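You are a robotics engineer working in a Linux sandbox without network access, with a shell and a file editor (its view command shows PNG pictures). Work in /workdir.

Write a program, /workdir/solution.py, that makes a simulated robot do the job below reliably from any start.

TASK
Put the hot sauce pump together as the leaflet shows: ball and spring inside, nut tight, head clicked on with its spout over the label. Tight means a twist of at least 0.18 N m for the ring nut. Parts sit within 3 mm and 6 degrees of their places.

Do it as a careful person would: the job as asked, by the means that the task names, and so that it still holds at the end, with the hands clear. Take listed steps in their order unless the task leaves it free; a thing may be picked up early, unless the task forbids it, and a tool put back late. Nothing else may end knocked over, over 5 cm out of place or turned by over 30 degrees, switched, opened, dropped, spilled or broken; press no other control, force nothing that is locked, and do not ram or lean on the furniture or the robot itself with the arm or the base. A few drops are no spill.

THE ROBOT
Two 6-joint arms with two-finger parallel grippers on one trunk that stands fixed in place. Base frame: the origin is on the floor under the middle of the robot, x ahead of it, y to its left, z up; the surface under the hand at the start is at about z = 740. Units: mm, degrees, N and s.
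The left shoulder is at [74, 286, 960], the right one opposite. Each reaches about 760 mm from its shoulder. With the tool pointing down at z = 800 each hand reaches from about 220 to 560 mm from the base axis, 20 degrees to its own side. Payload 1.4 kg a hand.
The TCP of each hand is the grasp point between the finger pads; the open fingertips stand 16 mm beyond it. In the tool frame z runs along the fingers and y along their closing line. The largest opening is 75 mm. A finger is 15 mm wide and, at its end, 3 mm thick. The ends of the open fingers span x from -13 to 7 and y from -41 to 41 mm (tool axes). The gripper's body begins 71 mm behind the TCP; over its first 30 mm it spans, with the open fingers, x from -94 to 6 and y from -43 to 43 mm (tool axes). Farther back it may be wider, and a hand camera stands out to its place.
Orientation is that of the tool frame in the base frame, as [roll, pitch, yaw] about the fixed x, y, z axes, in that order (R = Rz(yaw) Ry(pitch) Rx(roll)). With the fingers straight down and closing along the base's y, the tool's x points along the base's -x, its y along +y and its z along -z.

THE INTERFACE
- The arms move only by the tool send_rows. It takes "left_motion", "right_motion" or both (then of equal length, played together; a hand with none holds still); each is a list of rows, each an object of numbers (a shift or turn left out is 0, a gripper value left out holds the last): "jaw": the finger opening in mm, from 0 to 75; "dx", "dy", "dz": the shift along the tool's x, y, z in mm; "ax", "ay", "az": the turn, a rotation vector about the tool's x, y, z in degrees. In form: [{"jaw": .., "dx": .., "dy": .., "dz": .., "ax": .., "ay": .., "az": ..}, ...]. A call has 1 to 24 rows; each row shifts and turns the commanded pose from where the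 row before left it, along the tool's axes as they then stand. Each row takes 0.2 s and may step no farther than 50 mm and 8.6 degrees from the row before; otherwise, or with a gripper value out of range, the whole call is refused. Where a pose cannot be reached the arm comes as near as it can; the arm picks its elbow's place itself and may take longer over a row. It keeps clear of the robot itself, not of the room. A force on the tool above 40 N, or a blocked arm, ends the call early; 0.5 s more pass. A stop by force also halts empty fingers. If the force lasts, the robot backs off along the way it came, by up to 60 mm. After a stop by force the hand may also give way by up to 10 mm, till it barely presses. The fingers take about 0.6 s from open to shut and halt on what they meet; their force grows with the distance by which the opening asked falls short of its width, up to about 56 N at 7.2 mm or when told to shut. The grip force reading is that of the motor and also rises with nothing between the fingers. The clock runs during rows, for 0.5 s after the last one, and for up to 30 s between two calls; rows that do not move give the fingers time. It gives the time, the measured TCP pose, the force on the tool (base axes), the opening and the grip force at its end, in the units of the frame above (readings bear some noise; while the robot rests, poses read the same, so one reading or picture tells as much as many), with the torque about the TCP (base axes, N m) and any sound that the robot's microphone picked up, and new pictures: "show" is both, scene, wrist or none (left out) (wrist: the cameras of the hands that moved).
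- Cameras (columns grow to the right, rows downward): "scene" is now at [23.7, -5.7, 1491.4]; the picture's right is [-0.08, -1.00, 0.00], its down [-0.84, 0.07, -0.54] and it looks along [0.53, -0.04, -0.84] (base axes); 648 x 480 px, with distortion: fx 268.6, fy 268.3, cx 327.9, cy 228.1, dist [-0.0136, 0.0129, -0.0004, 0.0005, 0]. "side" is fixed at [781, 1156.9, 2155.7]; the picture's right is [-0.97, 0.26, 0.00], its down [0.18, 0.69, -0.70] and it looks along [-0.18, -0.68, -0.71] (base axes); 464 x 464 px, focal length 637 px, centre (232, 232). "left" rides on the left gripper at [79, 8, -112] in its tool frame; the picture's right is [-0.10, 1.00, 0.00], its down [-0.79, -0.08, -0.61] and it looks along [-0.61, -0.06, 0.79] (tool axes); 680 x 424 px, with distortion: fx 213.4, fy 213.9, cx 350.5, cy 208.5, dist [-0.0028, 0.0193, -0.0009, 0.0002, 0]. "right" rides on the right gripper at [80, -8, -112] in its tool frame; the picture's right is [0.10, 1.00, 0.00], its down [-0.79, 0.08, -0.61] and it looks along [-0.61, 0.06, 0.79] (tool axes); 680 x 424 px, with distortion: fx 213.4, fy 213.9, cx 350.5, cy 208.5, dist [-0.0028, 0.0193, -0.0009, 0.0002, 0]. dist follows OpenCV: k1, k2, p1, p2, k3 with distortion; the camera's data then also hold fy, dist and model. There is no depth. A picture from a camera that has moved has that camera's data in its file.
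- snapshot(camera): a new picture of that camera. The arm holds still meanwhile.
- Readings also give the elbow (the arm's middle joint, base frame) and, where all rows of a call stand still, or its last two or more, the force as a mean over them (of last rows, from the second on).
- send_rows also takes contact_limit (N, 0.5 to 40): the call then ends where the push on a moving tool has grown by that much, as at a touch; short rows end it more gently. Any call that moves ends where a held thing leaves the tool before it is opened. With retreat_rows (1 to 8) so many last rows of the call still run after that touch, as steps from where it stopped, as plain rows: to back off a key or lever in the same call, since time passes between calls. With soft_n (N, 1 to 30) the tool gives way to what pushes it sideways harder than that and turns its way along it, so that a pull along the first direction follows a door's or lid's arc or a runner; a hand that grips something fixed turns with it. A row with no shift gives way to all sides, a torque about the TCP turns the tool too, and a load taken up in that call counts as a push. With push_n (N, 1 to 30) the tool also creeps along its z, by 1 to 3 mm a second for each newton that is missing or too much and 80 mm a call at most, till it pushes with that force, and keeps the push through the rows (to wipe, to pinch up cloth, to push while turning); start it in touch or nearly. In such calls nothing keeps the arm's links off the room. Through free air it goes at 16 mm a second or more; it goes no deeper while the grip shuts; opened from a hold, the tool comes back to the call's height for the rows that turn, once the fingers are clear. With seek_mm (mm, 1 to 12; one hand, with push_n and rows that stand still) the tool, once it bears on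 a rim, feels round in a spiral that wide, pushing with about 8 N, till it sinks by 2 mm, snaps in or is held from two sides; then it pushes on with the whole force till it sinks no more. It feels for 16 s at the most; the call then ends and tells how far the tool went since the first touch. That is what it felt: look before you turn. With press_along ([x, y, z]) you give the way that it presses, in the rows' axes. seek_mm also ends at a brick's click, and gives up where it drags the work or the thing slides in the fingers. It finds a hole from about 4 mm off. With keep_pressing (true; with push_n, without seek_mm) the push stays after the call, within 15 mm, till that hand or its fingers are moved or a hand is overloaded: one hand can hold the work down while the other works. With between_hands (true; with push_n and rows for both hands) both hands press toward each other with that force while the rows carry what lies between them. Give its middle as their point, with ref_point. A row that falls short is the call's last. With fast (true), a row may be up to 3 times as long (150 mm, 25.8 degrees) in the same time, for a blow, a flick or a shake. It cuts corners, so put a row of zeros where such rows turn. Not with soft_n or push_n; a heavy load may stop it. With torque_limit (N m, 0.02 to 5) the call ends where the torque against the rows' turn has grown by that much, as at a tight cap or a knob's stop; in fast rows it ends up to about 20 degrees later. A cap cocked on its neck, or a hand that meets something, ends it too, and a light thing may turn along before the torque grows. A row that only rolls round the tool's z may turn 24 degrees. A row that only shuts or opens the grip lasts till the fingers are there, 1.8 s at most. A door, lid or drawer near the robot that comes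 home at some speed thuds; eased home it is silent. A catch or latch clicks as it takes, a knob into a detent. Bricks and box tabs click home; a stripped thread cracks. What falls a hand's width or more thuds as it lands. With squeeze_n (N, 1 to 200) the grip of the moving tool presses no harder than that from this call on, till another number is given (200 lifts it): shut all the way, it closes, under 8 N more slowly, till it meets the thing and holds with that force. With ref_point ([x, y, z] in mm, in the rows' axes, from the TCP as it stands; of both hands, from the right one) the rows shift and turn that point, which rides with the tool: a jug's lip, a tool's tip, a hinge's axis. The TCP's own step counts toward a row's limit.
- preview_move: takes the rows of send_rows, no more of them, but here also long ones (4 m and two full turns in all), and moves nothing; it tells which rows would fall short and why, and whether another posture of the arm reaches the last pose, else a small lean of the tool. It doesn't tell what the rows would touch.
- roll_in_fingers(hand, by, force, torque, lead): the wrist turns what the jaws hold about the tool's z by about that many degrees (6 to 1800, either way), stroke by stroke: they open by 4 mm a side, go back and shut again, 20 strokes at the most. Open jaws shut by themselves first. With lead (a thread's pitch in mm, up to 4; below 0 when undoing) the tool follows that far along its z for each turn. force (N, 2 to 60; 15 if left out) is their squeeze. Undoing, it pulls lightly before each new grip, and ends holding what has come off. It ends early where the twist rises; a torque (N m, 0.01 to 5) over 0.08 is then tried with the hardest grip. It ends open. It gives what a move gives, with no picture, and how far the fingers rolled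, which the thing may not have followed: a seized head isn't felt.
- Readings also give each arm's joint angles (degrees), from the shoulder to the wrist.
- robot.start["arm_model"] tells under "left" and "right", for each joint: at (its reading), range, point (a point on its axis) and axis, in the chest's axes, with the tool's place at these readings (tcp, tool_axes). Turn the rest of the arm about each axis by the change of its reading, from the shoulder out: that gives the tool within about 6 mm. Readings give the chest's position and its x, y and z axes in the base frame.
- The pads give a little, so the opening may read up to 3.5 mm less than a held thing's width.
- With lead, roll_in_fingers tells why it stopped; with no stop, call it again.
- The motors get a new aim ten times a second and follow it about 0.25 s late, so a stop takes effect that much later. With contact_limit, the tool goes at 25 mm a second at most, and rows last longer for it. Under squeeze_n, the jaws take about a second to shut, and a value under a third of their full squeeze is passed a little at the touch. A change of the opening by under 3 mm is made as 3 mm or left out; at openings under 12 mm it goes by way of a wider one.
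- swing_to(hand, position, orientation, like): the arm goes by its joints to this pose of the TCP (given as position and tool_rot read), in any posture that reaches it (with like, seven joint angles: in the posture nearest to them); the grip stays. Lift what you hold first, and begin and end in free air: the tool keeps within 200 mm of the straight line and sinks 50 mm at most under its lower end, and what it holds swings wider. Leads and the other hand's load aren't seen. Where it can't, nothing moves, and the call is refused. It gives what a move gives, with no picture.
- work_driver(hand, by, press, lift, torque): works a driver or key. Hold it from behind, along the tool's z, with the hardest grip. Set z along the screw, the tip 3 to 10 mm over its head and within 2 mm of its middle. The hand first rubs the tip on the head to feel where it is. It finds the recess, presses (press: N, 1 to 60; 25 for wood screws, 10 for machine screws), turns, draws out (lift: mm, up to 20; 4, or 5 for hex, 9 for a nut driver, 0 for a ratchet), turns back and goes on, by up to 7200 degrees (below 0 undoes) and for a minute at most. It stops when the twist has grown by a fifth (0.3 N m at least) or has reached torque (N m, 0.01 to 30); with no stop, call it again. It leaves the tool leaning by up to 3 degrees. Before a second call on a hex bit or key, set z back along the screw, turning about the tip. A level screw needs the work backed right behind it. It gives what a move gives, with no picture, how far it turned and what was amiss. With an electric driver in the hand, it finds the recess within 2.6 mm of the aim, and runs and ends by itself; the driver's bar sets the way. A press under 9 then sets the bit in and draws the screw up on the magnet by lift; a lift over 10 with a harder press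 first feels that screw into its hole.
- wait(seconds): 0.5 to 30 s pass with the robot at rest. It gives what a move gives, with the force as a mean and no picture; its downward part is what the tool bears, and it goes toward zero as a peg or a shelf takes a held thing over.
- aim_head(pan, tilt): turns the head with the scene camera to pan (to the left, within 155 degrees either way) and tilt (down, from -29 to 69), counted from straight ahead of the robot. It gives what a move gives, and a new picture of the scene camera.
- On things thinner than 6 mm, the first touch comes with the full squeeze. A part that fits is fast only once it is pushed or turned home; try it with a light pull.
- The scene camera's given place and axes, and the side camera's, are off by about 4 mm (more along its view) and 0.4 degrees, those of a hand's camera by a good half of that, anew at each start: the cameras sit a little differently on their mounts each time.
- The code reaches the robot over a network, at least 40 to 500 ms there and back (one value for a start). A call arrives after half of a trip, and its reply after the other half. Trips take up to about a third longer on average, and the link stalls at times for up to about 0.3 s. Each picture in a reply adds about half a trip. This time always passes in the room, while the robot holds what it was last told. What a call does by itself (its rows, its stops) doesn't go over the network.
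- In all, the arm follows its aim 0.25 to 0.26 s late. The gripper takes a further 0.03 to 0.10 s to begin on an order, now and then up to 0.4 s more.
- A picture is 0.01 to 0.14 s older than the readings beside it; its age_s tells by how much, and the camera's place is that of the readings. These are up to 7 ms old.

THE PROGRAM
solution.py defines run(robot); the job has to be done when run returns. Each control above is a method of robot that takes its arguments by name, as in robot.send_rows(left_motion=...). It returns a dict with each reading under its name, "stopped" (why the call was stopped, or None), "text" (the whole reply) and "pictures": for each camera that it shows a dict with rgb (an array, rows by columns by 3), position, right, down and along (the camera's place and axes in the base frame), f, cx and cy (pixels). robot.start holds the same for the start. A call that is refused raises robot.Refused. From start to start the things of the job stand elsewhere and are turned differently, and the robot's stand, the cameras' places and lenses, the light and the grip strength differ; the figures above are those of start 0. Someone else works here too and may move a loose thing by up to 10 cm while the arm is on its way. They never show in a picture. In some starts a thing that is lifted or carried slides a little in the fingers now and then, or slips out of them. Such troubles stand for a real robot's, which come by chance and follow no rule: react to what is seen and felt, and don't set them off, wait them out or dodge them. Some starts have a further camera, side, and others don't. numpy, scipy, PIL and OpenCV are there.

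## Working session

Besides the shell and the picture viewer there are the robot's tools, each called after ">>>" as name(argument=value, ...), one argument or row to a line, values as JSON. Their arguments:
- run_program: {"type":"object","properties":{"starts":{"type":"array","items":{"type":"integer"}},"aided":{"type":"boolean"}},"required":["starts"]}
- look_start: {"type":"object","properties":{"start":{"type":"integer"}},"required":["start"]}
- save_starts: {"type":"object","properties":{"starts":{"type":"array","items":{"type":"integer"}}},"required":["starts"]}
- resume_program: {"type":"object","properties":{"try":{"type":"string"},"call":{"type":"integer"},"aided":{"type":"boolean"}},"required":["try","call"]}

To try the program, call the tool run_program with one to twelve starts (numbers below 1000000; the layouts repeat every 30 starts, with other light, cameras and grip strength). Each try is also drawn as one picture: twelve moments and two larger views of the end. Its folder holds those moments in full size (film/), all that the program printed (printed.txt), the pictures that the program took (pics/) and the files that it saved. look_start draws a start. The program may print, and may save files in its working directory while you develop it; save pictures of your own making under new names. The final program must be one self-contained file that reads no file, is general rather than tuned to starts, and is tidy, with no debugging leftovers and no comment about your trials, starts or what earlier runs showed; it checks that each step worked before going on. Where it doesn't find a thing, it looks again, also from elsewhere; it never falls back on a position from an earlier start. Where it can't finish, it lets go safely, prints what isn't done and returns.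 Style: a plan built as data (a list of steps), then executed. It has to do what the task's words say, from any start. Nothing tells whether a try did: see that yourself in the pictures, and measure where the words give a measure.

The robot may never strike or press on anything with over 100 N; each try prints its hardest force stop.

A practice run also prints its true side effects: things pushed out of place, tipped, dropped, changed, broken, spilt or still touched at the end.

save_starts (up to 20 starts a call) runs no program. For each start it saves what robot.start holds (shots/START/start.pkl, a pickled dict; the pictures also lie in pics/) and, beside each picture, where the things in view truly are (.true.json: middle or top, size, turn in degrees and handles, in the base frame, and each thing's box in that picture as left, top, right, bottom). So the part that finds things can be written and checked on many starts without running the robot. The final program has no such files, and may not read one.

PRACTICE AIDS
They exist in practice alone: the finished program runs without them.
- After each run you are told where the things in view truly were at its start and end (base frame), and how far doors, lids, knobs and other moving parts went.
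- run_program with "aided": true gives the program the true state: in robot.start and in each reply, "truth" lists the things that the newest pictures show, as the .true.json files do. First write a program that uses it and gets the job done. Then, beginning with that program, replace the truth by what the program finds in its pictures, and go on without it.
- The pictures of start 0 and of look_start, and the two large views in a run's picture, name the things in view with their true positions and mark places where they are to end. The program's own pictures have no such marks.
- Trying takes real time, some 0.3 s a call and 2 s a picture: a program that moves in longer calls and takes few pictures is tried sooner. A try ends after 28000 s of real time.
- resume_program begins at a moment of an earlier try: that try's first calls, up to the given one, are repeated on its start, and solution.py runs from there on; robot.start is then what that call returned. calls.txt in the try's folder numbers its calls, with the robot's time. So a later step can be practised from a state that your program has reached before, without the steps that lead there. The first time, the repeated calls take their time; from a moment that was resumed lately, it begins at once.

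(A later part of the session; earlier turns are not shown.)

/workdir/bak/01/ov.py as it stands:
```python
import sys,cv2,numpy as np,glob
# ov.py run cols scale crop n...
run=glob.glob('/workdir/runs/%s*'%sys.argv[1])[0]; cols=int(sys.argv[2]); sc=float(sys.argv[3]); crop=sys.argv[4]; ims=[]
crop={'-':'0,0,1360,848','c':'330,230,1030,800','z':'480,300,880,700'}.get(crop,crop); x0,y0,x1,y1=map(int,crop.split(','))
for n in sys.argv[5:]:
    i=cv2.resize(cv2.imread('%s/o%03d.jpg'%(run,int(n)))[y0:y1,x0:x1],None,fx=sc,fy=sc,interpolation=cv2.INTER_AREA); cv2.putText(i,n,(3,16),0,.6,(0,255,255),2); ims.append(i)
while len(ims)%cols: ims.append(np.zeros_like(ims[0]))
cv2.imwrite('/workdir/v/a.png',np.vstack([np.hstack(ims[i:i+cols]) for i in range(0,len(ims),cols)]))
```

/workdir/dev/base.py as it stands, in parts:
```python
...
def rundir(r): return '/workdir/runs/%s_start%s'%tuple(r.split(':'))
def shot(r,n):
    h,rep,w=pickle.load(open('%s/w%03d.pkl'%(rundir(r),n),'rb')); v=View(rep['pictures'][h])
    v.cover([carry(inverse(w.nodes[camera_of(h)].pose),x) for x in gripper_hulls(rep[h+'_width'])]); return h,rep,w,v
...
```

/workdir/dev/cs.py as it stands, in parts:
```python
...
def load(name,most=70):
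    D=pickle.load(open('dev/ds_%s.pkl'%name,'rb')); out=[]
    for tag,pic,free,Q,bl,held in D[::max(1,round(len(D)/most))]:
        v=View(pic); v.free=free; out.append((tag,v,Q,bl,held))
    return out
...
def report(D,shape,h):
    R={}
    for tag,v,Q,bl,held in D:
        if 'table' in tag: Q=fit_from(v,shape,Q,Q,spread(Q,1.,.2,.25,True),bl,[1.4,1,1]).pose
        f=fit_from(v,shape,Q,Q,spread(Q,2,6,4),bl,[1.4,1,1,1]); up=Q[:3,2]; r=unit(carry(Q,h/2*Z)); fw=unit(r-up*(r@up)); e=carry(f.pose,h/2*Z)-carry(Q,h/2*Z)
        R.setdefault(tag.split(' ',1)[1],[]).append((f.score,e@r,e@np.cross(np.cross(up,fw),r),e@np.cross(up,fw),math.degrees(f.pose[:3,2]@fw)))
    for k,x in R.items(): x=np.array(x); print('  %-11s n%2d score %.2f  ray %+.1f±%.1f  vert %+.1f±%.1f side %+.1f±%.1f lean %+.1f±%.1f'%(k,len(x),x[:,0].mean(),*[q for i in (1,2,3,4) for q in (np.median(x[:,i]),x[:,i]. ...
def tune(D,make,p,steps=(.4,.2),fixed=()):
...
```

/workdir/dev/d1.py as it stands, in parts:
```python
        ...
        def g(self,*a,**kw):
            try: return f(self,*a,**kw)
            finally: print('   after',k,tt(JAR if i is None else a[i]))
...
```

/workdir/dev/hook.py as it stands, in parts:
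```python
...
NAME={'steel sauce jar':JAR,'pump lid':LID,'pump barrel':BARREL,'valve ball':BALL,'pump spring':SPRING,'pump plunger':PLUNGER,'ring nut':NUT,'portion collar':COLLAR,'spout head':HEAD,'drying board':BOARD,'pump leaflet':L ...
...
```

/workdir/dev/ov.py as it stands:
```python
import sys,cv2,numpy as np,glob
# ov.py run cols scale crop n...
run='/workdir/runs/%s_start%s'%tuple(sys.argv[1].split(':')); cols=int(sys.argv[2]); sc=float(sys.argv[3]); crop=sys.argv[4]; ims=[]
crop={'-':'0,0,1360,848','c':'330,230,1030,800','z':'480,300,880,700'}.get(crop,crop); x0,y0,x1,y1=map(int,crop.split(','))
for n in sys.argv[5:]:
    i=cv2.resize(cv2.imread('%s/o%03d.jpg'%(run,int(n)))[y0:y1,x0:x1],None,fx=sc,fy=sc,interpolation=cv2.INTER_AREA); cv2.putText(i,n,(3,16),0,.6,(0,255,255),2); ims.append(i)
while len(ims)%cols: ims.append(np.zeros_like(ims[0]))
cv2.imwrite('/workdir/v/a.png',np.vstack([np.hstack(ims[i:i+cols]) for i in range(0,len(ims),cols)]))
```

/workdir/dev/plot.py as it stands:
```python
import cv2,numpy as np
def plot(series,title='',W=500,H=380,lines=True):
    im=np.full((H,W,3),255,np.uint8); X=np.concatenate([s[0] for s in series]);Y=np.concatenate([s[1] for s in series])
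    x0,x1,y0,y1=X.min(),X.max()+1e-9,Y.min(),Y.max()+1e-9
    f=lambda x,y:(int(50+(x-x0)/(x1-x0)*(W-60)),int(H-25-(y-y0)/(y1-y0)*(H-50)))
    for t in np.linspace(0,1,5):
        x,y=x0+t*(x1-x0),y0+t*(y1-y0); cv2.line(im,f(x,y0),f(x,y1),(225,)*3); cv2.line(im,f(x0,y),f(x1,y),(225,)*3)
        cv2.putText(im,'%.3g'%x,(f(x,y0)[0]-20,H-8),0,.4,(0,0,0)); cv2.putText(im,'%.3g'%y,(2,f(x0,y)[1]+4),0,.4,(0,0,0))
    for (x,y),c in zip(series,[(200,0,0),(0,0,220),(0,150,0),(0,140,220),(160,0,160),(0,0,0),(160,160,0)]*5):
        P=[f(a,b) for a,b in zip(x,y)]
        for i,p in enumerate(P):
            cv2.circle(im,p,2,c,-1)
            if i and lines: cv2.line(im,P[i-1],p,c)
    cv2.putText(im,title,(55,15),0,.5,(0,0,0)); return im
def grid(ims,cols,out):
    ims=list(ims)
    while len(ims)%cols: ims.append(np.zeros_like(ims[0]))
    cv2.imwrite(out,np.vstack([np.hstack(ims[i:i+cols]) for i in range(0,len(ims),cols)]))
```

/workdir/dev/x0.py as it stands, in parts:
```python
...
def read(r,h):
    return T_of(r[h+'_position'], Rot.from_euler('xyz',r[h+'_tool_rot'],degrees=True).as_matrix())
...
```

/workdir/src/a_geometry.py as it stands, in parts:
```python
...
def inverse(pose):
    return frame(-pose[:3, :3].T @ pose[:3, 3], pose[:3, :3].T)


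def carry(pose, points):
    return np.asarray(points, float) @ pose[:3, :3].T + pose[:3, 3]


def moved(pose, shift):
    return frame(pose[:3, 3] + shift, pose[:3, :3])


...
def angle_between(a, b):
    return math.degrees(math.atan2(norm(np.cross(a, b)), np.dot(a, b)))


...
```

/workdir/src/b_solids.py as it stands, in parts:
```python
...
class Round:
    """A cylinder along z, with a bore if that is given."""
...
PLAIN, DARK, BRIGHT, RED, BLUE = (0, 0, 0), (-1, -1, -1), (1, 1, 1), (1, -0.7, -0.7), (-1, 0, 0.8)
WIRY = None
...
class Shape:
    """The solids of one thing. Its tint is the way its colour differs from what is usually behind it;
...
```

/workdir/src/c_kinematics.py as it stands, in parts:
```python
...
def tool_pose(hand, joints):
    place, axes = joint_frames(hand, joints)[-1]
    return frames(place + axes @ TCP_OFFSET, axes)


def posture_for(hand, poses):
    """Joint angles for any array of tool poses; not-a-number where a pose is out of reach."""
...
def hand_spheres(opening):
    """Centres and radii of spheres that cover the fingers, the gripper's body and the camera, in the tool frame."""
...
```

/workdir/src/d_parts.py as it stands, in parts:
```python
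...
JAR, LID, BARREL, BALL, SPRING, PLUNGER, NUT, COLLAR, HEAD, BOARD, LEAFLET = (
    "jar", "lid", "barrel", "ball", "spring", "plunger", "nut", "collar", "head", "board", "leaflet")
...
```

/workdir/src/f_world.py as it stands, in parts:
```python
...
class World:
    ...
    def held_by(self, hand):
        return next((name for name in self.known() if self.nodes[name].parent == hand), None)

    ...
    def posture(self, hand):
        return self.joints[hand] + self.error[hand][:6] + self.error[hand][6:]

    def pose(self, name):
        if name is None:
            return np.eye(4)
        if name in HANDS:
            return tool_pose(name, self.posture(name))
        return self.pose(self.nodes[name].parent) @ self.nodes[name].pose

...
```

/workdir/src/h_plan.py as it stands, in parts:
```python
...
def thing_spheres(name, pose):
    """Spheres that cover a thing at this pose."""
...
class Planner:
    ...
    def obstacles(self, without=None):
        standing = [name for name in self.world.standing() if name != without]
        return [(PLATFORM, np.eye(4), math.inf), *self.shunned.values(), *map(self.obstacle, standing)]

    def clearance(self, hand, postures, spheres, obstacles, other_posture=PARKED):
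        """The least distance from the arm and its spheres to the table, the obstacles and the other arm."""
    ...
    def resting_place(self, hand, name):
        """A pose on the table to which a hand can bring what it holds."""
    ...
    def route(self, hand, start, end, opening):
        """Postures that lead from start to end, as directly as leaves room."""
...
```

```bash
cd /workdir && ls dev runs | head -120; cat dev/cs.py dev/ds.py /tmp/c1.py; cat dev/ih.py dev/sm.sh dev/lg.sh; nproc; free -g
```

```text
dev:
base.py
bl.py
bl2.py
bl3.py
cal0.py
cfg.py
cr.py
crops.py
cs.py
d1.py
dims.py
dims2.py
ds.py
ds_ball.pkl
ds_barrel.pkl
ds_collar.pkl
ds_head.pkl
ds_nut.pkl
ds_plunger.pkl
ds_spring.pkl
ed.py
err.pkl
errfit.py
fall.sh
fd.py
fingers.py
h1.py
hc.py
hc2.py
hc3.py
hook.py
ih.py
jar1.py
kinfit.py
lg.sh
lib.py
m1.py
m2.py
meas.py
meas2.py
mos.py
ov.py
pall.sh
pd.py
pl.py
plot.py
q1.py
r.py
s1.py
s2.py
sl.py
sm.sh
spr.py
stiff.py
sv.py
t1.py
top.py
tp.py
tv.py
x0.py
x1.py
x2.py
zo.py

runs:
002_start1
004_start1
005_start1
006_start1
007_start2
007_start4
008_start4
009_start2
010_start4
011_start4
012_start4
013_start4
014_start4
015_start0
015_start1
015_start2
015_start3
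016_start15
017_start10
017_start11
017_start12
017_start13
017_start14
017_start15
017_start4
017_start5
017_start6
017_start7
017_start8
017_start9
018_start4
019_start0
019_start4
020_start0
020_start4
021_start0
022_start0
023_start0
024_start0
025_start0
025_start1
025_start2
025_start4
# calibrate a shape
exec(open('/workdir/dev/base.py').read())
def load(name,most=70):
    D=pickle.load(open('dev/ds_%s.pkl'%name,'rb')); out=[]
    for tag,pic,free,Q,bl,held in D[::max(1,round(len(D)/most))]:
        v=View(pic); v.free=free; out.append((tag,v,Q,bl,held))
    return out
def spread(Q,lat,ray,tilt,table=False):
    r=unit(Q[:3,3]); S=np.diag([lat,lat,lat,tilt,tilt,tilt])**2; S[:3,:3]+=np.outer(r,r)*(ray**2-lat**2)
    if table: up=Q[:3,2]; S[:3,:3]=np.eye(3)*9-np.outer(up,up)*(9-.04)
    return S
def pinned(D,shape):
    global OUTLINE_BIAS
    return [fit_from(v,shape,Q,Q,spread(Q,1.,.2,.25,'table' in tag),bl,[1.4,1,1]) for tag,v,Q,bl,held in D]
def report(D,shape,h):
    R={}
    for tag,v,Q,bl,held in D:
        if 'table' in tag: Q=fit_from(v,shape,Q,Q,spread(Q,1.,.2,.25,True),bl,[1.4,1,1]).pose
        f=fit_from(v,shape,Q,Q,spread(Q,2,6,4),bl,[1.4,1,1,1]); up=Q[:3,2]; r=unit(carry(Q,h/2*Z)); fw=unit(r-up*(r@up)); e=carry(f.pose,h/2*Z)-carry(Q,h/2*Z)
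        R.setdefault(tag.split(' ',1)[1],[]).append((f.score,e@r,e@np.cross(np.cross(up,fw),r),e@np.cross(up,fw),math.degrees(f.pose[:3,2]@fw)))
    for k,x in R.items(): x=np.array(x); print('  %-11s n%2d score %.2f  ray %+.1f±%.1f  vert %+.1f±%.1f side %+.1f±%.1f lean %+.1f±%.1f'%(k,len(x),x[:,0].mean(),*[q for i in (1,2,3,4) for q in (np.median(x[:,i]),x[:,i].std())]))
def tune(D,make,p,steps=(.4,.2),fixed=()):
    p=dict(p); sc=lambda p:np.mean([f.score for f in pinned(D,make(**p))])
    for s in steps:
        for k in p:
            if k in fixed: continue
            xs=p[k]+s*np.array([-2,-1,0,1,2]); ys=[sc(p|{k:x}) for x in xs]; a,b,_=np.polyfit(xs-p[k],ys,2)
            p[k]=round(float(p[k]+np.clip(-b/2/a,-2*s,2*s) if a<0 else xs[np.argmax(ys)]),2)
        print(p,'%.3f'%sc(p),flush=True)
    return p
# builds dev/ds_<name>.pkl : (tag, picture, free mask, true pose in the camera, blockers, held, up)
exec(open('/workdir/dev/base.py').read())
out={}
for run in sys.argv[1:]:
    N=len(glob.glob(rundir(run)+'/w*.pkl')); last={}
    for n in range(13,N+1):
        h,rep,w=pickle.load(open('%s/w%03d.pkl'%(rundir(run),n),'rb')); tr={NAME.get(t['name']):t for t in rep.get('truth',[])}; v=None
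        cam=inverse(w.pose(camera_of(h))) ; ref={}
        for name in (BARREL,PLUNGER,SPRING,COLLAR,NUT,HEAD,BALL):
            if name not in tr or name not in w.known() or (tr[name]['tilt']>1 and name!=BALL): continue
            t=tr[name]; k=KINDS[name]; P=cam@w.pose(name); d=norm(carry(P,k.height/2*Z))
            if d>260 or (name in INSIDE and w.nodes[name].parent in KINDS): continue
            if v is None: v=shot(run,n)[3]
            T=frame([*t['centre'][:2],np.mean(t['foot_top_z'])-k.height/2],turn(t['yaw']*Z))@frame((0,42.5*(name==HEAD),0))
            held=w.nodes[name].parent==h; Q=None
            for r in (LID,BOARD):
                if r in tr and r in w.standing() and not tr[r]['tilt'] and norm((cam@w.pose(r))[:3,3])<300 and norm(tpose(tr[r])[:2,3]-T[:2,3])<170 and Q is None:
                    if r not in ref:
                        ex,rates=w.seen_from(r,camera_of(h)); sp=rates@w.cov@rates.T+np.diag([2,2,2,.2,.2,.2])**2
                        ref[r]=fit_shape(v,KINDS[r].shape,ex,sp,w.blockers(camera_of(h),r))
                    f=ref[r]
                    if f.score>.55 and f.edges.share>.5:
                        L=tpose(tr[r])
                        if abs(wrap(gap(L,w.pose(r))[5]))>90: L=L@frame(axes=turn(180*Z))
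                        Q=f.pose@inverse(L)@T; kind=r
            if Q is None and w.nodes[name].parent is None and t['foot_top_z'][0]<760: Q=P; kind='table'
            if Q is None or norm((Q-P)[:3,3])>12: continue
            e=edges_in(v,k.shape,Q,w.blockers(camera_of(h),name),6.)
            if e.share<.3: continue
            key=(name,held,kind)
            if key in last and norm((last[key]-Q)[:3,3])<6 and n%3: continue
            last[key]=Q
            out.setdefault(name,[]).append(('%s:%d %s%s'%(run,n,kind,' held'*held),rep['pictures'][h],v.free,Q,w.blockers(camera_of(h),name),held))
for name,v in out.items():
    pickle.dump(v,open('dev/ds_%s.pkl'%name,'wb')); import collections; print(name,collections.Counter(x[0].split(' ',1)[1] for x in v))
exec(open('/workdir/dev/cs.py').read())
for n in (BARREL,PLUNGER,SPRING,COLLAR,NUT,HEAD,BALL):
    print(n); report(load(n,200),KINDS[n].shape,KINDS[n].height)
# ih.py run:start... : error of the held part's foot against the lid, in the hand's heading frame (forward, left, up)
exec(open('/workdir/dev/base.py').read())
for run in sys.argv[1:]:
    N=len(glob.glob(rundir(run)+'/w*.pkl')); P=[pickle.load(open('%s/w%03d.pkl'%(rundir(run),n),'rb')) for n in range(1,N+1)]; out={}
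    for n in range(len(P)-1):
        h,rep,w=P[n]; w2=P[n+1][2]; name=w.held_by(h)
        if not name or name==LID or w2.held_by(h)!=name or w.nodes[JAR].parent!=LID: continue
        tr={NAME.get(t['name']):t for t in rep.get('truth',[])}
        if name not in tr or LID not in tr: continue
        if norm(flat(w.pose(name)[:3,3]-w.pose(LID)[:3,3]))>6: continue
        e=Eyes.__new__(Eyes); e.rig=Rig.__new__(Rig); e.rig.reply=rep; e.world=w; e.finger_fits=dict.fromkeys(HANDS,9); e.open_view={}; e.ignored={LEAFLET,JAR,BALL,NUT,PLUNGER,SPRING,COLLAR}-{name}
        so=sys.stdout; sys.stdout=open(os.devnull,'w'); _study(e,h,name if name in INSIDE else None); sys.stdout=so
        k=KINDS[name]; c=carry(w.pose(name),k.height/2*Z+(-42.5*Y if name==HEAD else 0))-w.pose(LID)[:3,3]
        t=np.r_[np.array(tr[name]['centre'][:2])-tr[LID]['centre'][:2],np.mean(tr[name]['foot_top_z'])-845]
        f=-unit(flat(w.pose(h)[:3,0])); R=np.array([f,np.cross(Z,f),Z]); ax=R@w.pose(name)[:3,2]
        if os.environ.get('V')==name: print(n+1,c.round(1),t,tr[name]['tilt'],e.scores,w.nodes[name].pose[:3,3].round(1))
        out.setdefault(name,[]).append(np.r_[R@(c-t),np.degrees(ax[:2]),tr[name]['tilt'],angle_between(w.pose(h)[:3,2],-Z)])
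    for name,v in out.items(): v=np.array(v); print(run,name,len(v),'err',v[:,:3].mean(0).round(1),'sd',v[:,:3].std(0).round(1),'est lean',v[:,3:5].mean(0).round(1),'true tilt',v[:,5].mean().round(1),'tool',v[:,6].mean().round())
# sm.sh run [starts] : one-screen summary
for d in /workdir/runs/$1_start${2:-*}; do echo "### $d"; grep -E 'TROUBLE|Traceback|Error|Not done|together|slipped|SOUND|inside|confirm|spout \[|STOPPED send' $d/out.txt | sed -E 's/  +/ /g; s/\[ /[/g; s/([0-9]\.[0-9][0-9])[0-9]+/\1/g' | cut -c1-${W:-170}; done
# lg.sh run start [from-regex] [to-regex]
f=$(ls -d /workdir/runs/$1_start$2)/out.txt
sed -n "/${3:-.}/,/${4:-ZZZZ}/p" $f | sed -E 's/  +/ /g; s/\[ /[/g' | grep -v '^CKPT' | cut -c1-${W:-200}
2
               total        used        free      shared  buff/cache   available
Mem:               3           0           2           0           1           3
Swap:              0           0           0
```

```bash
cd /workdir && sed -i 's/S=np.diag(\[lat,lat,lat,tilt,tilt,tilt\])\*\*2/S=np.diag(np.array([lat,lat,lat,tilt,tilt,tilt],float))**2/' dev/cs.py && time python /tmp/c1.py; cat dev/base.py
```

```text
barrel
  table       n31 score 0.56  ray +0.1±1.9  vert -0.1±0.4 side -0.0±0.4 lean -0.4±0.8
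  lid held    n22 score 0.63  ray +2.5±1.8  vert -1.4±0.7 side +0.3±0.5 lean -0.4±0.7
  lid         n108 score 0.80  ray -2.1±1.7  vert -0.9±0.5 side +0.2±0.3 lean -1.1±0.5
  board       n 6 score 0.62  ray +0.9±1.3  vert -0.5±0.5 side -0.2±0.5 lean +0.6±0.2
  board held  n 2 score 0.62  ray +4.9±1.3  vert -2.9±0.2 side -0.1±0.0 lean -1.1±0.4
plunger
  table       n36 score 0.64  ray +0.1±1.6  vert -0.0±0.4 side -0.0±0.1 lean +0.2±1.7
  board held  n 2 score 0.64  ray -1.1±3.6  vert -1.8±0.1 side +0.9±0.8 lean +0.3±1.7
  lid         n25 score 0.58  ray +1.3±3.9  vert -0.1±1.3 side +0.2±0.8 lean +1.0±1.5
  board       n12 score 0.71  ray +0.1±1.8  vert -1.4±0.6 side +0.2±0.7 lean -0.8±1.2
  lid held    n 3 score 0.78  ray -4.4±0.5  vert +0.4±0.4 side +0.7±0.1 lean -2.2±0.2
spring
  table       n45 score 0.49  ray -1.1±3.6  vert +0.1±0.6 side +0.0±0.4 lean -1.7±2.8
  board       n26 score 0.66  ray -1.0±2.4  vert -0.1±0.5 side +0.4±0.4 lean -1.8±1.7
  board held  n 5 score 0.65  ray +8.3±2.8  vert -0.8±0.5 side +0.5±0.4 lean -4.0±1.9
  lid         n 3 score 0.60  ray +2.2±1.9  vert +1.4±0.6 side +0.9±0.0 lean -3.1±2.9
collar
  table       n36 score 0.78  ray -1.5±2.2  vert -0.1±0.4 side -0.0±0.4 lean -0.4±1.0
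  lid         n 9 score 0.87  ray +0.9±1.0  vert -0.3±1.0 side +0.3±0.4 lean -0.8±0.6
nut
  table       n37 score 0.67  ray -1.9±1.9  vert -0.0±0.1 side -0.0±0.1 lean +0.3±0.7
  lid held    n11 score 0.68  ray -2.4±0.6  vert +0.0±0.3 side +0.4±0.4 lean -0.4±0.4
  lid         n 6 score 0.41  ray -1.8±1.5  vert -0.1±0.6 side -0.1±0.6 lean +1.2±1.8
head
  table       n17 score 0.69  ray -0.3±2.0  vert -0.0±1.0 side -0.0±0.2 lean -0.0±0.8
  lid held    n 2 score 0.72  ray +0.5±2.6  vert -0.9±1.0 side -0.3±0.6 lean -3.0±3.1
ball
  table       n32 score 0.52  ray +0.1±0.4  vert -0.0±0.4 side +0.0±0.4 lean +0.0±0.1
  lid held    n11 score 0.53  ray +0.1±0.5  vert +0.5±0.5 side -0.1±0.6 lean -0.1±0.2
  board       n 6 score 0.60  ray +0.2±0.4  vert -2.4±1.9 side +0.5±0.3 lean +0.8±0.7
  board held  n 1 score 0.71  ray +0.1±0.0  vert -2.2±0.0 side -0.5±0.0 lean +0.8±0.0
import sys,glob,pickle,time,os
sys.path.insert(0,'/workdir/dev')
_ns=globals()
for _f in sorted(glob.glob('/workdir/src/*.py'))+['/workdir/dev/hook.py']: exec(compile(open(_f).read(),_f,'exec'),_ns)
from plot import grid,plot
def rundir(r): return '/workdir/runs/%s_start%s'%tuple(r.split(':'))
def shot(r,n):
    h,rep,w=pickle.load(open('%s/w%03d.pkl'%(rundir(r),n),'rb')); v=View(rep['pictures'][h])
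    v.cover([carry(inverse(w.nodes[camera_of(h)].pose),x) for x in gripper_hulls(rep[h+'_width'])]); return h,rep,w,v
def draw(v,fit,size=250,g=.7,text=None,dots=True):
    if fit.edges is None: return np.zeros((size,size,3),np.uint8)
    u=fit.edges.pixels; c=(u.min(0)+u.max(0))/2; h=(u.max(0)-u.min(0)).max()/2+8; k=size/2/h
    M=np.array([[-k,0,size/2+k*c[0]],[0,-k,size/2+k*c[1]]]); im=cv2.warpAffine((255*(v.colour[:,:,::-1]/255.)**g).astype(np.uint8),M,(size,size),flags=cv2.INTER_CUBIC)
    for p in u@M[:,:2].T+M[:,2] if dots else []: cv2.circle(im,tuple((p*8).astype(int)),7,(0,255,0),-1,cv2.LINE_AA,3)
    cv2.putText(im,text or '%.2f'%fit.score,(3,14),0,.5,(0,255,255)); return im
def survey_of(s):
    f=sorted(glob.glob('/workdir/runs/*_start%d/survey.pkl'%s))[0]; log,fr,tr=pickle.load(open(f,'rb')); return log,tr
real	0m20.171s
user	0m18.109s
sys	0m1.913s
```

```bash
cd /workdir && cat > /tmp/c2.py <<'E'
exec(open('/workdir/dev/cs.py').read())
D=[d for d in load(BARREL,400) if not d[0].endswith(' lid')]
D+= [d for d in load(BARREL,400) if d[0].endswith(' lid')][::8]
def mk(r0,h0,r1,h1,r2,bore): return Shape([Round(r0,0,h0,rims="low"),Round(r1,h0,h1,bore,rims="low"),Round(r2,h1,104,bore)])
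p=tune(D,mk,dict(r0=11.8,h0=25,r1=16.2,h1=101.5,r2=19.8,bore=14.2),steps=(.4,.2))
report(load(BARREL,200),mk(**p),104)
E
time python /tmp/c2.py; python dev/ov.py 025:4 4 1 c 60 61 62 63 2>&1 | tail -1; bash dev/lg.sh 025 4 'put the barrel' 'drop the ball' | head -60
```

```text
{'r0': 11.6, 'h0': 25.8, 'r1': 16.42, 'h1': 101.61, 'r2': 19.81, 'bore': 14.27} 0.607
{'r0': 11.84, 'h0': 26.2, 'r1': 16.46, 'h1': 101.49, 'r2': 19.84, 'bore': 14.34} 0.609
  table       n31 score 0.58  ray +0.3±2.0  vert -0.1±0.6 side -0.0±0.3 lean -0.2±0.9
  lid held    n22 score 0.64  ray +3.0±1.2  vert -1.6±0.5 side +0.3±0.5 lean -0.3±0.7
  lid         n108 score 0.80  ray -1.3±1.6  vert -0.9±0.4 side +0.2±0.3 lean -0.9±0.4
  board       n 6 score 0.65  ray +2.0±2.7  vert -1.6±0.5 side -0.1±0.6 lean +0.1±0.6
  board held  n 2 score 0.62  ray +5.0±1.1  vert -2.8±0.3 side -0.1±0.1 lean -0.9±0.3
===== put the barrel into the lid
 [45 145s] relay barrel left 37.05701115989601 [250. -0.] 38.0
 pic 27 l collar 0.90 barrel 0.60 spring 0.63
 pic 28 l board 0.66 collar 0.86 barrel 0.61 spring 0.65
 pic 29 l board 0.65 collar 0.83 barrel 0.62 spring 0.56
 [53 170s] pick miss [-3.94 -1.39 -1.99]
 pic 30 l board 0.65 collar 0.83 barrel 0.61 spring 0.68
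 [54 174s] pick miss [0.1 -0.88 -0.56]
 [56 178s] grip 37.2 34.8
 pic 31 l board 0.66 collar 0.93 barrel 0.62 spring 0.58
 after pick barrel [602, 17] z[772, 876] yaw9.0 tilt0
 pic 32 l lid 0.56 collar 0.81 barrel 0.69 plunger 0.71
 pic 33 l lid 0.58 collar 0.80 barrel 0.68 plunger 0.71
 pic 34 l lid 0.59 collar 0.82 barrel 0.67 plunger 0.67
 [62 198s] set down [-0.81 0.81 -0.23 0.17 -0.09 -0.08]
 pic 35 l lid 0.63 collar 0.84 barrel 0.70 plunger 0.70
 after set_down barrel [253, 6] z[740, 844] yaw-39.0 tilt0
 [65 206s] fit barrel right 14.268661809548696 10.000000000000002
 shifted barrel 0.19->0.68 [4.21 3.58 5.58 -0.71 0.21 0.1 ]
 pic 36 r lid 0.61 barrel 0.68 plunger 0.74
 pic 37 r lid 0.67 collar 0.78 barrel 0.59 plunger 0.70
 shifted collar 0.63->0.80 [2.45 -0.75 -2.34 -0.09 -0.04 -0.03]
 pic 38 r lid 0.71 collar 0.80 barrel 0.62 plunger 0.74
 [73 232s] pick miss [-2.23 -0.16 -0.79]
 pic 39 r lid 0.74 collar 0.81 barrel 0.62 plunger 0.73
 [74 236s] pick miss [-1.29 -0.14 -0.41]
 [76 240s] grip 37.8 37.2
 pic 40 r lid 0.64 collar 0.81 barrel 0.53 plunger 0.72
 after pick barrel [252, 6] z[772, 877] yaw-39.0 tilt0
 shifted plunger 0.58->0.68 [-2.6 -8.37 -7.79 0.01 -0.01 -0.05]
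 pic 41 r lid 0.71 barrel 0.66 plunger 0.68 ball 0.83
 pic 42 r lid 0.68 barrel 0.67 plunger 0.68 ball 0.84
 [81 254s] brought 55 [0.43 0.27 0.24 0.08 -0.06 -0.03]
 pic 43 r lid 0.67 board 0.67 barrel 0.66 plunger 0.66 ball 0.79
 [82 259s] brought 35 [-0.84 -0.18 -1.27 -0.1 0.29 -0.08]
 pic 44 r lid 0.71 board 0.66 barrel 0.68 plunger 0.48 ball 0.63
 [83 263s] brought 22 [0.27 1.89 -0.34 0.16 -0.02 -0.27]
 shifted plunger 0.56->0.74 [3.04 8.8 9.33 -0.01 -0.01 0.01]
 pic 45 r lid 0.65 board 0.68 barrel 0.67 plunger 0.74 ball 0.77
 [84 268s] brought 9 [-1. 0.5 -1.89 0.04 -0.02 -0.1 ]
 pic 46 r lid 0.75 board 0.65 barrel 0.67 ball 0.76
 [85 272s] brought -3 [1.35 1.32 -0.7 -0.02 -0.19 0.1 ]
 pic 47 r lid 0.74 board 0.66 barrel 0.64 ball 0.65
 [86 276s] brought -16 [0.76 1.1 -2.27 -0.03 -0.08 0.2 ]
 pic 48 r lid 0.75 board 0.61 barrel 0.58 ball 0.70
 [87 281s] brought -35 [0.8 0.68 -0.25 -0.07 -0.23 0.03]
 pic 49 r lid 0.77 board 0.62 barrel 0.63 spring 0.66 ball 0.75
 [88 286s] brought -55 [0.42 0.71 -0.56 -0.04 -0.11 -0.09]
 pic 50 r lid 0.61 board 0.66 barrel 0.78 plunger 0.64 ball 0.77
 [91 293s] confirm barrel True 0.7827552598674392 [0.4 0.81 1.8 0.62 -0.56 0.01]
 TRUTH barrel [345, -123] z[774, 878] yaw-69.0 tilt0 | jar [346, -123] z[740, 853] yaw90.0 tilt0 cpu 6
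===== drop the ball into the barrel
real	1m28.636s
user	1m25.566s
sys	0m1.921s
```

```bash
cd /workdir && ls runs/025_start2 | grep -v '^[ow][0-9]' ; W=190 bash dev/lg.sh 025 2 'put the spring' | head -50; tail -5 runs/025_start0/printed.txt
```

```text
calls.txt
ck_0.pkl
ck_1.pkl
ck_2.pkl
ck_3.pkl
ck_4.pkl
ck_5.pkl
film
film.png
out.txt
pics
printed.txt
solution.py
===== put the spring into the barrel
 [162 524s] fit spring right 13.872252489450437 9.999999999999998
 pic 83 r board 0.62 nut 0.86 spring 0.70
 pic 84 r board 0.59 nut 0.87 spring 0.61
 pic 85 r board 0.55 nut 0.86 spring 0.65
 [169 546s] pick miss [-1.08 -0.35 -1.11]
 [171 550s] grip 22.8 25.4
 shifted spring 0.53->0.68 [0.01 1.79 2.67 -7.41 -0.53 0.25]
 pic 86 r board 0.58 nut 0.87 spring 0.68
 after pick spring [416, -194] z[789, 829] yaw-132.0 tilt0
 pic 87 r board 0.68 spring 0.50
 pic 88 r lid 0.69 barrel 0.87
 [176 567s] brought 129 [2.94 7.15 -1.55 1.36 -1. 0.26]
 pic 89 r lid 0.61 barrel 0.78
 [177 572s] brought 109 [-2.22 -3.02 -2.13 -0.86 0.72 -0.27]
 pic 90 r lid 0.63 barrel 0.84
 [178 576s] brought 109 [-0.02 0.5 0.99 -0.03 -0.03 0.15]
 pic 91 r lid 0.63 barrel 0.78
 [179 581s] brought 96 [-0.75 -0.89 5.28 0.1 -0.02 0.23]
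 !! TROUBLE the right arm cannot reach that far @ line_to < ease < bring < insert < install < fit
put the spring into the barrel: the right arm cannot reach that far
 recover; truth: lid [314, 48] z[845, 875] yaw-148.0 tilt0 | jar [315, 49] z[740, 853] yaw32.0 tilt0 | nut [533, -423] z[740, 761] yaw-32.0 tilt0 | head [556, 259] z[740, 769] yaw-15.0 tilt0
 pic 92 r lid 0.66 barrel 0.87 spring 0.22
 pic 93 r lid 0.41 board 0.75 barrel 0.66
 STOPPED send_rows stopped in row 4 (right hand): the force on the tool passed its limit at 46 N (the readings are from after the stop); the commanded pose is now the measured one
 !! TROUBLE the right arm stopped: stopped in row 4 (right hand): the force on the tool passed its limit at 46 N (the readings are from after the stop); the commanded pose is now the measure
 after set_down spring [303, -48] z[850, 897] yaw152.0 tilt23
put the spring into the barrel: the right arm stopped: stopped in row 4 (right hand): the force on the tool passed its limit at 46 N (the readings are from after the stop); the commanded pos
 recover; truth: lid [315, 50] z[845, 875] yaw-148.0 tilt0 | jar [315, 49] z[740, 853] yaw32.0 tilt0 | nut [533, -423] z[740, 761] yaw-32.0 tilt0 | head [556, 259] z[740, 769] yaw-15.0 tilt0
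 shifted board 0.38->0.75 [1.24 1.28 4.37 0.13 -0.22 0.26]
 pic 94 r lid 0.27 board 0.75 barrel 0.69
 pic 95 r lid 0.59 board 0.76 barrel 0.68
 STOPPED send_rows stopped in row 3 (right hand): the force on the tool passed its limit at 46 N (the readings are from after the stop); the commanded pose is now the measured one
 !! TROUBLE the right arm stopped: stopped in row 3 (right hand): the force on the tool passed its limit at 46 N (the readings are from after the stop); the commanded pose is now the measure
 after set_down spring [303, -48] z[850, 897] yaw152.0 tilt23
put the spring into the barrel: the right arm stopped: stopped in row 3 (right hand): the force on the tool passed its limit at 46 N (the readings are from after the stop); the commanded pos
 recover; truth: lid [315, 50] z[845, 875] yaw-148.0 tilt0 | jar [315, 49] z[740, 853] yaw32.0 tilt0 | nut [533, -423] z[740, 761] yaw-32.0 tilt0 | head [556, 259] z[740, 769] yaw-15.0 tilt0
 shifted board 0.42->0.75 [2.54 1.29 3.1 -0.02 0.06 0.27]
 pic 96 r lid 0.33 board 0.75 barrel 0.68
 pic 97 r lid 0.62 board 0.76 barrel 0.68
 STOPPED send_rows stopped in row 3 (right hand): the force on the tool passed its limit at 47 N (the readings are from after the stop); the commanded pose is now the measured one
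 !! TROUBLE the right arm stopped: stopped in row 3 (right hand): the force on the tool passed its limit at 47 N (the readings are from after the stop); the commanded pose is now the measure
 after set_down spring [303, -47] z[850, 897] yaw152.0 tilt23
put the spring into the barrel: the right arm stopped: stopped in row 3 (right hand): the force on the tool passed its limit at 47 N (the readings are from after the stop); the commanded pos
 recover; truth: lid [315, 50] z[845, 875] yaw-148.0 tilt0 | jar [315, 49] z[740, 853] yaw32.0 tilt0 | nut [533, -423] z[740, 761] yaw-32.0 tilt0 | head [556, 259] z[740, 769] yaw-15.0 tilt0
 shifted board 0.39->0.77 [4.07 1.17 0.3 -0.11 0.41 0.28]
 pic 98 r lid 0.31 board 0.77 barrel 0.68
 pic 99 r lid 0.62 board 0.76 barrel 0.69
 STOPPED send_rows stopped in row 3 (right hand): the force on the tool passed its limit at 46 N (the readings are from after the stop); the commanded pose is now the measured one
 !! TROUBLE the right arm stopped: stopped in row 3 (right hand): the force on the tool passed its limit at 46 N (the readings are from after the stop); the commanded pose is now the measure
```

```bash
cd /workdir && cat > /tmp/r1.py <<'E'
exec(open('/workdir/dev/base.py').read())
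for n in (91,92,93):
    h,rep,w,v=shot('025:2',n)
    print(n,h,w.pose(h)[:3,3],w.posture(h),'spring',w.pose(SPRING)[:3,3],w.pose(SPRING)[:3,2],'lid',w.pose(LID)[:3,3],[ (t['centre'],t['foot_top_z'],t['tilt']) for t in rep['truth'] if 'spring' in t['name']])
h,rep,w,v=shot('025:2',92)
p=Planner(w); g=p.resting_place(h,SPRING); print(g[:3,3])
tool=moved(g,30*Z)@inverse(w.nodes[SPRING].pose); q=posture_for(h,tool); print(tool[:3,3],q)
path=p.route(h,w.posture(h),q,23)
sp=np.r_[hand_spheres(23),thing_spheres(SPRING,w.nodes[SPRING].pose)]
print(np.c_[tool_pose(h,path)[:,:3,3],p.clearance(h,path,sp,p.obstacles())])
E
python /tmp/r1.py; sed -n 178,190p runs/025_start2/calls.txt | cut -c1-200; python dev/ov.py 025:2 3 1 c 86 87 90 91 92 93
```

```text
91 right [310.15  44.14 913.43] [53.91 49.23 49.76 81.56 90.17  1.42] spring [311.45  46.12 876.5 ] [-0. -0.  1.] lid [311.71  47.49 845.2 ] [([314.0, 46.0, 896.0], [873.0, 919.0], 13)]
92 right [310.99  43.99 927.36] [53.81 50.53 44.28 86.04 90.16  1.31] spring [312.17  45.81 890.42] [0. 0. 1.] lid [311.78  47.61 845.2 ] [([314.0, 47.0, 910.0], [886.0, 933.0], 13)]
93 right [295.26 -46.27 860.28] [ 38.32   8.03 127.98  29.09  86.34 104.1 ] spring [302.65 -40.85 824.42] [-0.17 -0.2   0.96] lid [311.85  47.7  845.2 ] [([302.0, -49.0, 874.0], [850.0, 897.0], 22)]
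[250. -90. 740.]
[248.88 -88.04 806.94] [ 39.19  13.82 132.21  34.01  89.26 103.58]
[[ 309.69   42.26  954.68   39.06]
 [ 307.14   38.81  981.35   69.76]
 [ 303.4    33.74 1007.18   96.04]
 [ 298.54   27.14 1032.01  100.57]
 [ 292.63   19.11 1055.68  102.14]
 [ 285.76    9.77 1078.06  100.62]
 [ 278.02   -0.77 1099.03  101.64]
 [ 269.52  -12.35 1118.48  100.6 ]
 [ 260.34  -24.85 1136.32  101.98]
 [ 260.84  -24.85 1136.5   104.54]
 [ 261.64  -24.57 1136.94   99.03]
 [ 262.77  -24.05 1137.63   90.05]
 [ 264.27  -23.34 1138.56   82.01]
 [ 266.17  -22.49 1139.73   75.22]
 [ 268.5   -21.56 1141.12   70.  ]
 [ 271.27  -20.59 1142.72   66.64]
 [ 274.5   -19.64 1144.52   65.39]
 [ 278.19  -18.77 1146.48   66.39]
 [ 282.34  -18.04 1148.61   69.67]
 [ 286.95  -17.5  1150.87   74.32]
 [ 291.99  -17.21 1153.24   77.53]
 [ 297.46  -17.22 1155.71   82.91]
 [ 303.32  -17.57 1158.23   90.3 ]
 [ 309.55  -18.31 1160.8    99.48]
 [ 316.1   -19.49 1163.38  110.2 ]
 [ 322.93  -21.13 1165.95  122.2 ]
 [ 330.01  -23.27 1168.48  135.26]
 [ 335.27  -18.89 1143.43  144.05]
 [ 339.05  -15.71 1117.81  145.44]
 [ 341.31  -13.78 1091.79  145.64]
 [ 342.01  -13.12 1065.5   146.  ]
 [ 341.13  -13.75 1039.13  146.46]
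 [ 338.66  -15.66 1012.85  146.95]
 [ 334.61  -18.88  986.8    88.84]
 [ 328.98  -23.37  961.18   67.89]
 [ 321.81  -29.13  936.13   42.52]
 [ 313.12  -36.12  911.83   17.92]
 [ 302.96  -44.31  888.44   -5.75]
 [ 291.39  -53.66  866.11   -2.09]
 [ 278.47  -64.1   844.98   11.4 ]
 [ 264.27  -75.58  825.22   20.16]
 [ 248.88  -88.04  806.94   22.95]
 [ 248.88  -88.04  806.94   22.95]]
178 580.7 s send_rows
179 581.9 s send_rows
180 582.9 s send_rows
181 583.9 s swing_to
182 587.1 s send_rows
183 593.3 s send_rows
184 597.9 s send_rows
185 598.9 s swing_to
186 601.7 s send_rows
187 603.5 s send_rows
188 604.6 s send_rows
189 605.6 s send_rows
190 606.7 s swing_to
```

View /workdir/v/a.png

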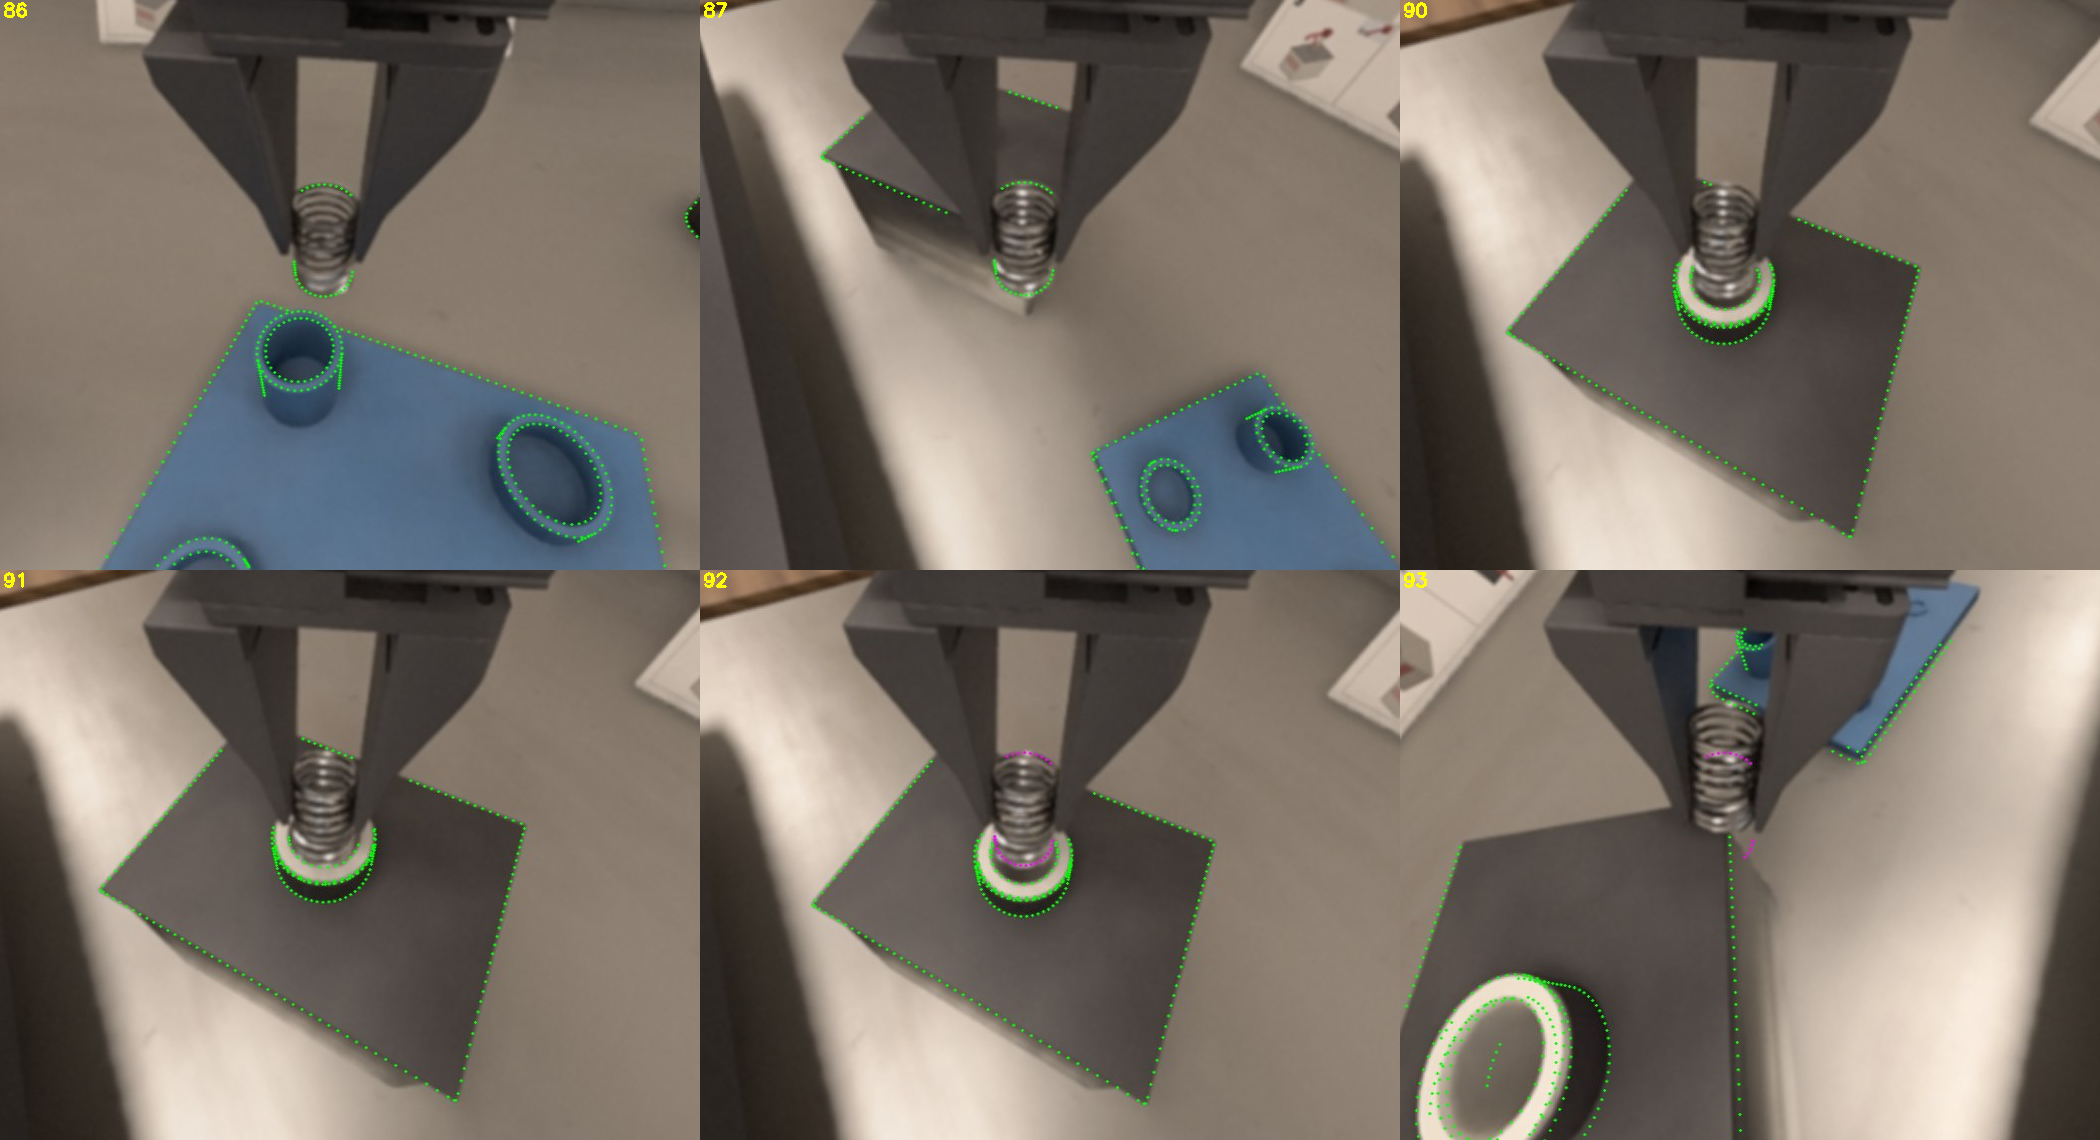

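```bash
cd /workdir && cat > /tmp/c3.py <<'E'
exec(open('/workdir/dev/cs.py').read())
D=load(SPRING,200)
def mk(r,a,b): return Shape([Round(r,a,b)],WIRY)
p=tune([d for d in D if 'board' not in d[0] or 1],mk,dict(r=11.5,a=0,b=40),steps=(.7,.4))
report(D,mk(**p),40); report(D,mk(11.5,1.3,38.7),40)
D=load(PLUNGER,200)
def mk(r,h,q,t): return Shape([Round(r, 0, h), Round(q, h, t, rims="high")])
p=tune(D,mk,dict(r=13,h=15,q=6.9,t=81),steps=(.5,.3)); report(D,mk(**p),81)
D=load(NUT,200)
def mk(r,h,q): return Shape([Round(r, 0, h,q)],DARK)
p=tune(D,mk,dict(r=25,h=20.6,q=7.9),steps=(.3,.2)); report(D,mk(**p),21)
E
time python /tmp/c3.py; cat > /tmp/r2.py <<'E'
exec(open('/workdir/dev/base.py').read())
for run in sys.argv[1:]:
  N=len(glob.glob(rundir(run)+'/w*.pkl')); last=None
  for n in range(1,N+1):
    h,rep,w=pickle.load(open('%s/w%03d.pkl'%(rundir(run),n),'rb')); name=w.held_by(h); tr={NAME.get(t['name']):t for t in rep.get('truth',[])}
    if not name or name not in tr: continue
    t=tr[name]; c=carry(inverse(w.pose(h)),[*t['centre'][:2],np.mean(t['foot_top_z'])])
    if name!=last: print('\n',run,name,end=': ')
    last=name; print('%d(%.0f %.0f %.0f t%d/%d)'%(n,*c,t['tilt'],angle_between(w.pose(name)[:3,2],Z)),end=' ')
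E
python /tmp/r2.py 025:0
```

```text
{'r': 11.64, 'a': 1.4, 'b': 39.09} 0.513
{'r': 11.95, 'a': 1.21, 'b': 38.96} 0.516
  table       n45 score 0.50  ray -0.8±4.2  vert +0.0±0.4 side +0.0±0.3 lean -0.1±1.8
  board       n26 score 0.65  ray -1.4±2.9  vert -0.4±0.5 side +0.4±0.4 lean +0.6±1.5
  board held  n 5 score 0.70  ray +7.5±4.5  vert -1.2±0.5 side +0.7±0.4 lean +2.3±2.4
  lid         n 3 score 0.62  ray +2.1±1.8  vert +0.1±0.1 side +0.9±0.1 lean -3.6±1.1
  table       n45 score 0.49  ray -2.4±3.4  vert +0.0±0.4 side -0.0±0.5 lean -0.3±2.1
  board       n26 score 0.65  ray -2.2±2.6  vert -0.4±0.5 side +0.4±0.4 lean +0.8±1.5
  board held  n 5 score 0.68  ray +6.1±4.1  vert -1.2±0.5 side +0.6±0.5 lean +1.5±2.3
  lid         n 3 score 0.61  ray +1.0±1.9  vert +0.0±0.1 side +0.9±0.0 lean -3.6±1.2
{'r': 13.2, 'h': 15.49, 'q': 6.84, 't': 80.98} 0.626
{'r': 13.21, 'h': 15.43, 'q': 6.85, 't': 80.93} 0.626
  table       n36 score 0.66  ray -0.4±1.1  vert -0.0±0.2 side -0.0±0.1 lean -0.0±0.8
  board held  n 2 score 0.67  ray -0.8±1.8  vert -1.7±0.2 side +0.9±0.8 lean -0.2±0.2
  lid         n25 score 0.57  ray +0.9±3.9  vert -0.1±1.0 side +0.2±0.8 lean +0.8±1.4
  board       n12 score 0.71  ray -0.2±1.4  vert -1.4±0.6 side +0.2±0.7 lean -0.7±1.0
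  lid held    n 3 score 0.80  ray -3.7±0.1  vert +0.4±0.4 side +0.7±0.1 lean -2.1±0.4
{'r': 25.18, 'h': 20.5, 'q': 8.05} 0.623
{'r': 25.21, 'h': 20.48, 'q': 8.08} 0.624
  table       n37 score 0.67  ray -1.1±1.9  vert -0.0±0.1 side +0.0±0.1 lean +0.3±0.5
  lid held    n11 score 0.68  ray -1.2±0.5  vert -0.1±0.4 side +0.4±0.4 lean -0.2±0.4
  lid         n 6 score 0.43  ray -0.6±2.8  vert +0.3±0.5 side -0.2±0.7 lean +1.2±4.2

 025:0 lid: 28(3 15 16 t1/1) 29(6 13 17 t0/1) 30(5 12 19 t1/0) 31(6 14 18 t1/0) 32(8 14 19 t1/0) 33(9 13 18 t0/0) 34(9 14 18 t1/1) 35(12 13 21 t1/0) 36(10 13 22 t1/1) 37(12 14 20 t0/0) 38(13 13 20 t0/0) 39(12 14 20 t0/0) 40(13 14 20 t0/0) 41(12 13 20 t0/0) 
 025:0 barrel: 47(21 19 56 t1/0) 48(19 11 57 t1/0) 49(18 10 56 t2/0) 50(19 11 56 t2/0) 55(-1 10 61 t1/0) 56(5 1 61 t2/0) 57(3 0 60 t2/0) 58(4 -0 60 t1/0) 59(3 -0 60 t1/0) 60(2 -1 59 t1/0) 61(2 -2 60 t0/0) 62(1 -1 60 t1/0) 63(2 -1 59 t1/0) 64(2 -2 60 t1/0) 
 025:0 ball: 69(-16 23 21 t8/0) 70(-13 -1 22 t8/0) 71(-13 1 21 t8/0) 72(-14 -1 21 t8/0) 
 025:0 spring: 78(-16 21 21 t0/0) 79(-14 -0 24 t4/0) 80(-16 -1 21 t4/0) 81(-16 -1 21 t4/0) 82(-15 -1 21 t4/0) 83(-16 -1 22 t4/0) 84(-15 -2 22 t4/0) 
 025:0 plunger: 95(3 15 36 t1/0) 96(-7 4 41 t1/0) 97(-4 5 41 t1/0) 98(-3 5 41 t1/0) 99(-2 5 41 t0/0) 100(-3 5 41 t0/0) 101(-3 5 41 t1/1) 106(-17 11 33 t0/0) 107(-10 -0 35 t2/0) 108(-13 -0 34 t1/0) 109(-14 1 33 t2/0) 110(-14 1 34 t2/0) 111(-13 0 34 t2/0) 112(-14 0 34 t2/0) 
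 025:0 nut: 117(-8 22 11 t0/0) 118(-17 -0 12 t1/0) 119(-15 -1 14 t0/0) 120(-15 -1 14 t1/0) 121(-15 -0 14 t1/0) 122(-15 -1 14 t0/0) 123(-15 -1 14 t1/0) 124(-15 -0 14 t1/0) 125(-15 -1 14 t0/0) 126(-15 -0 14 t0/0) 127(-15 0 14 t0/0) 128(-16 -1 14 t0/0) 
 025:0 collar: 162(-5 -15 11 t1/0) 163(6 -14 13 t1/0) 164(5 -14 13 t1/0) 165(6 -14 13 t1/0) 166(5 -15 13 t1/0) 167(5 -14 13 t1/0) 168(6 -14 13 t1/0) 169(5 -14 13 t1/0) 170(6 -14 13 t1/0) 171(7 -14 13 t1/0) 172(6 -15 13 t1/0) 173(7 -14 13 t1/0) 
 025:0 head: 180(35 -8 -0 t0/0) 
real	1m22.429s
user	1m20.994s
sys	0m1.207s
```

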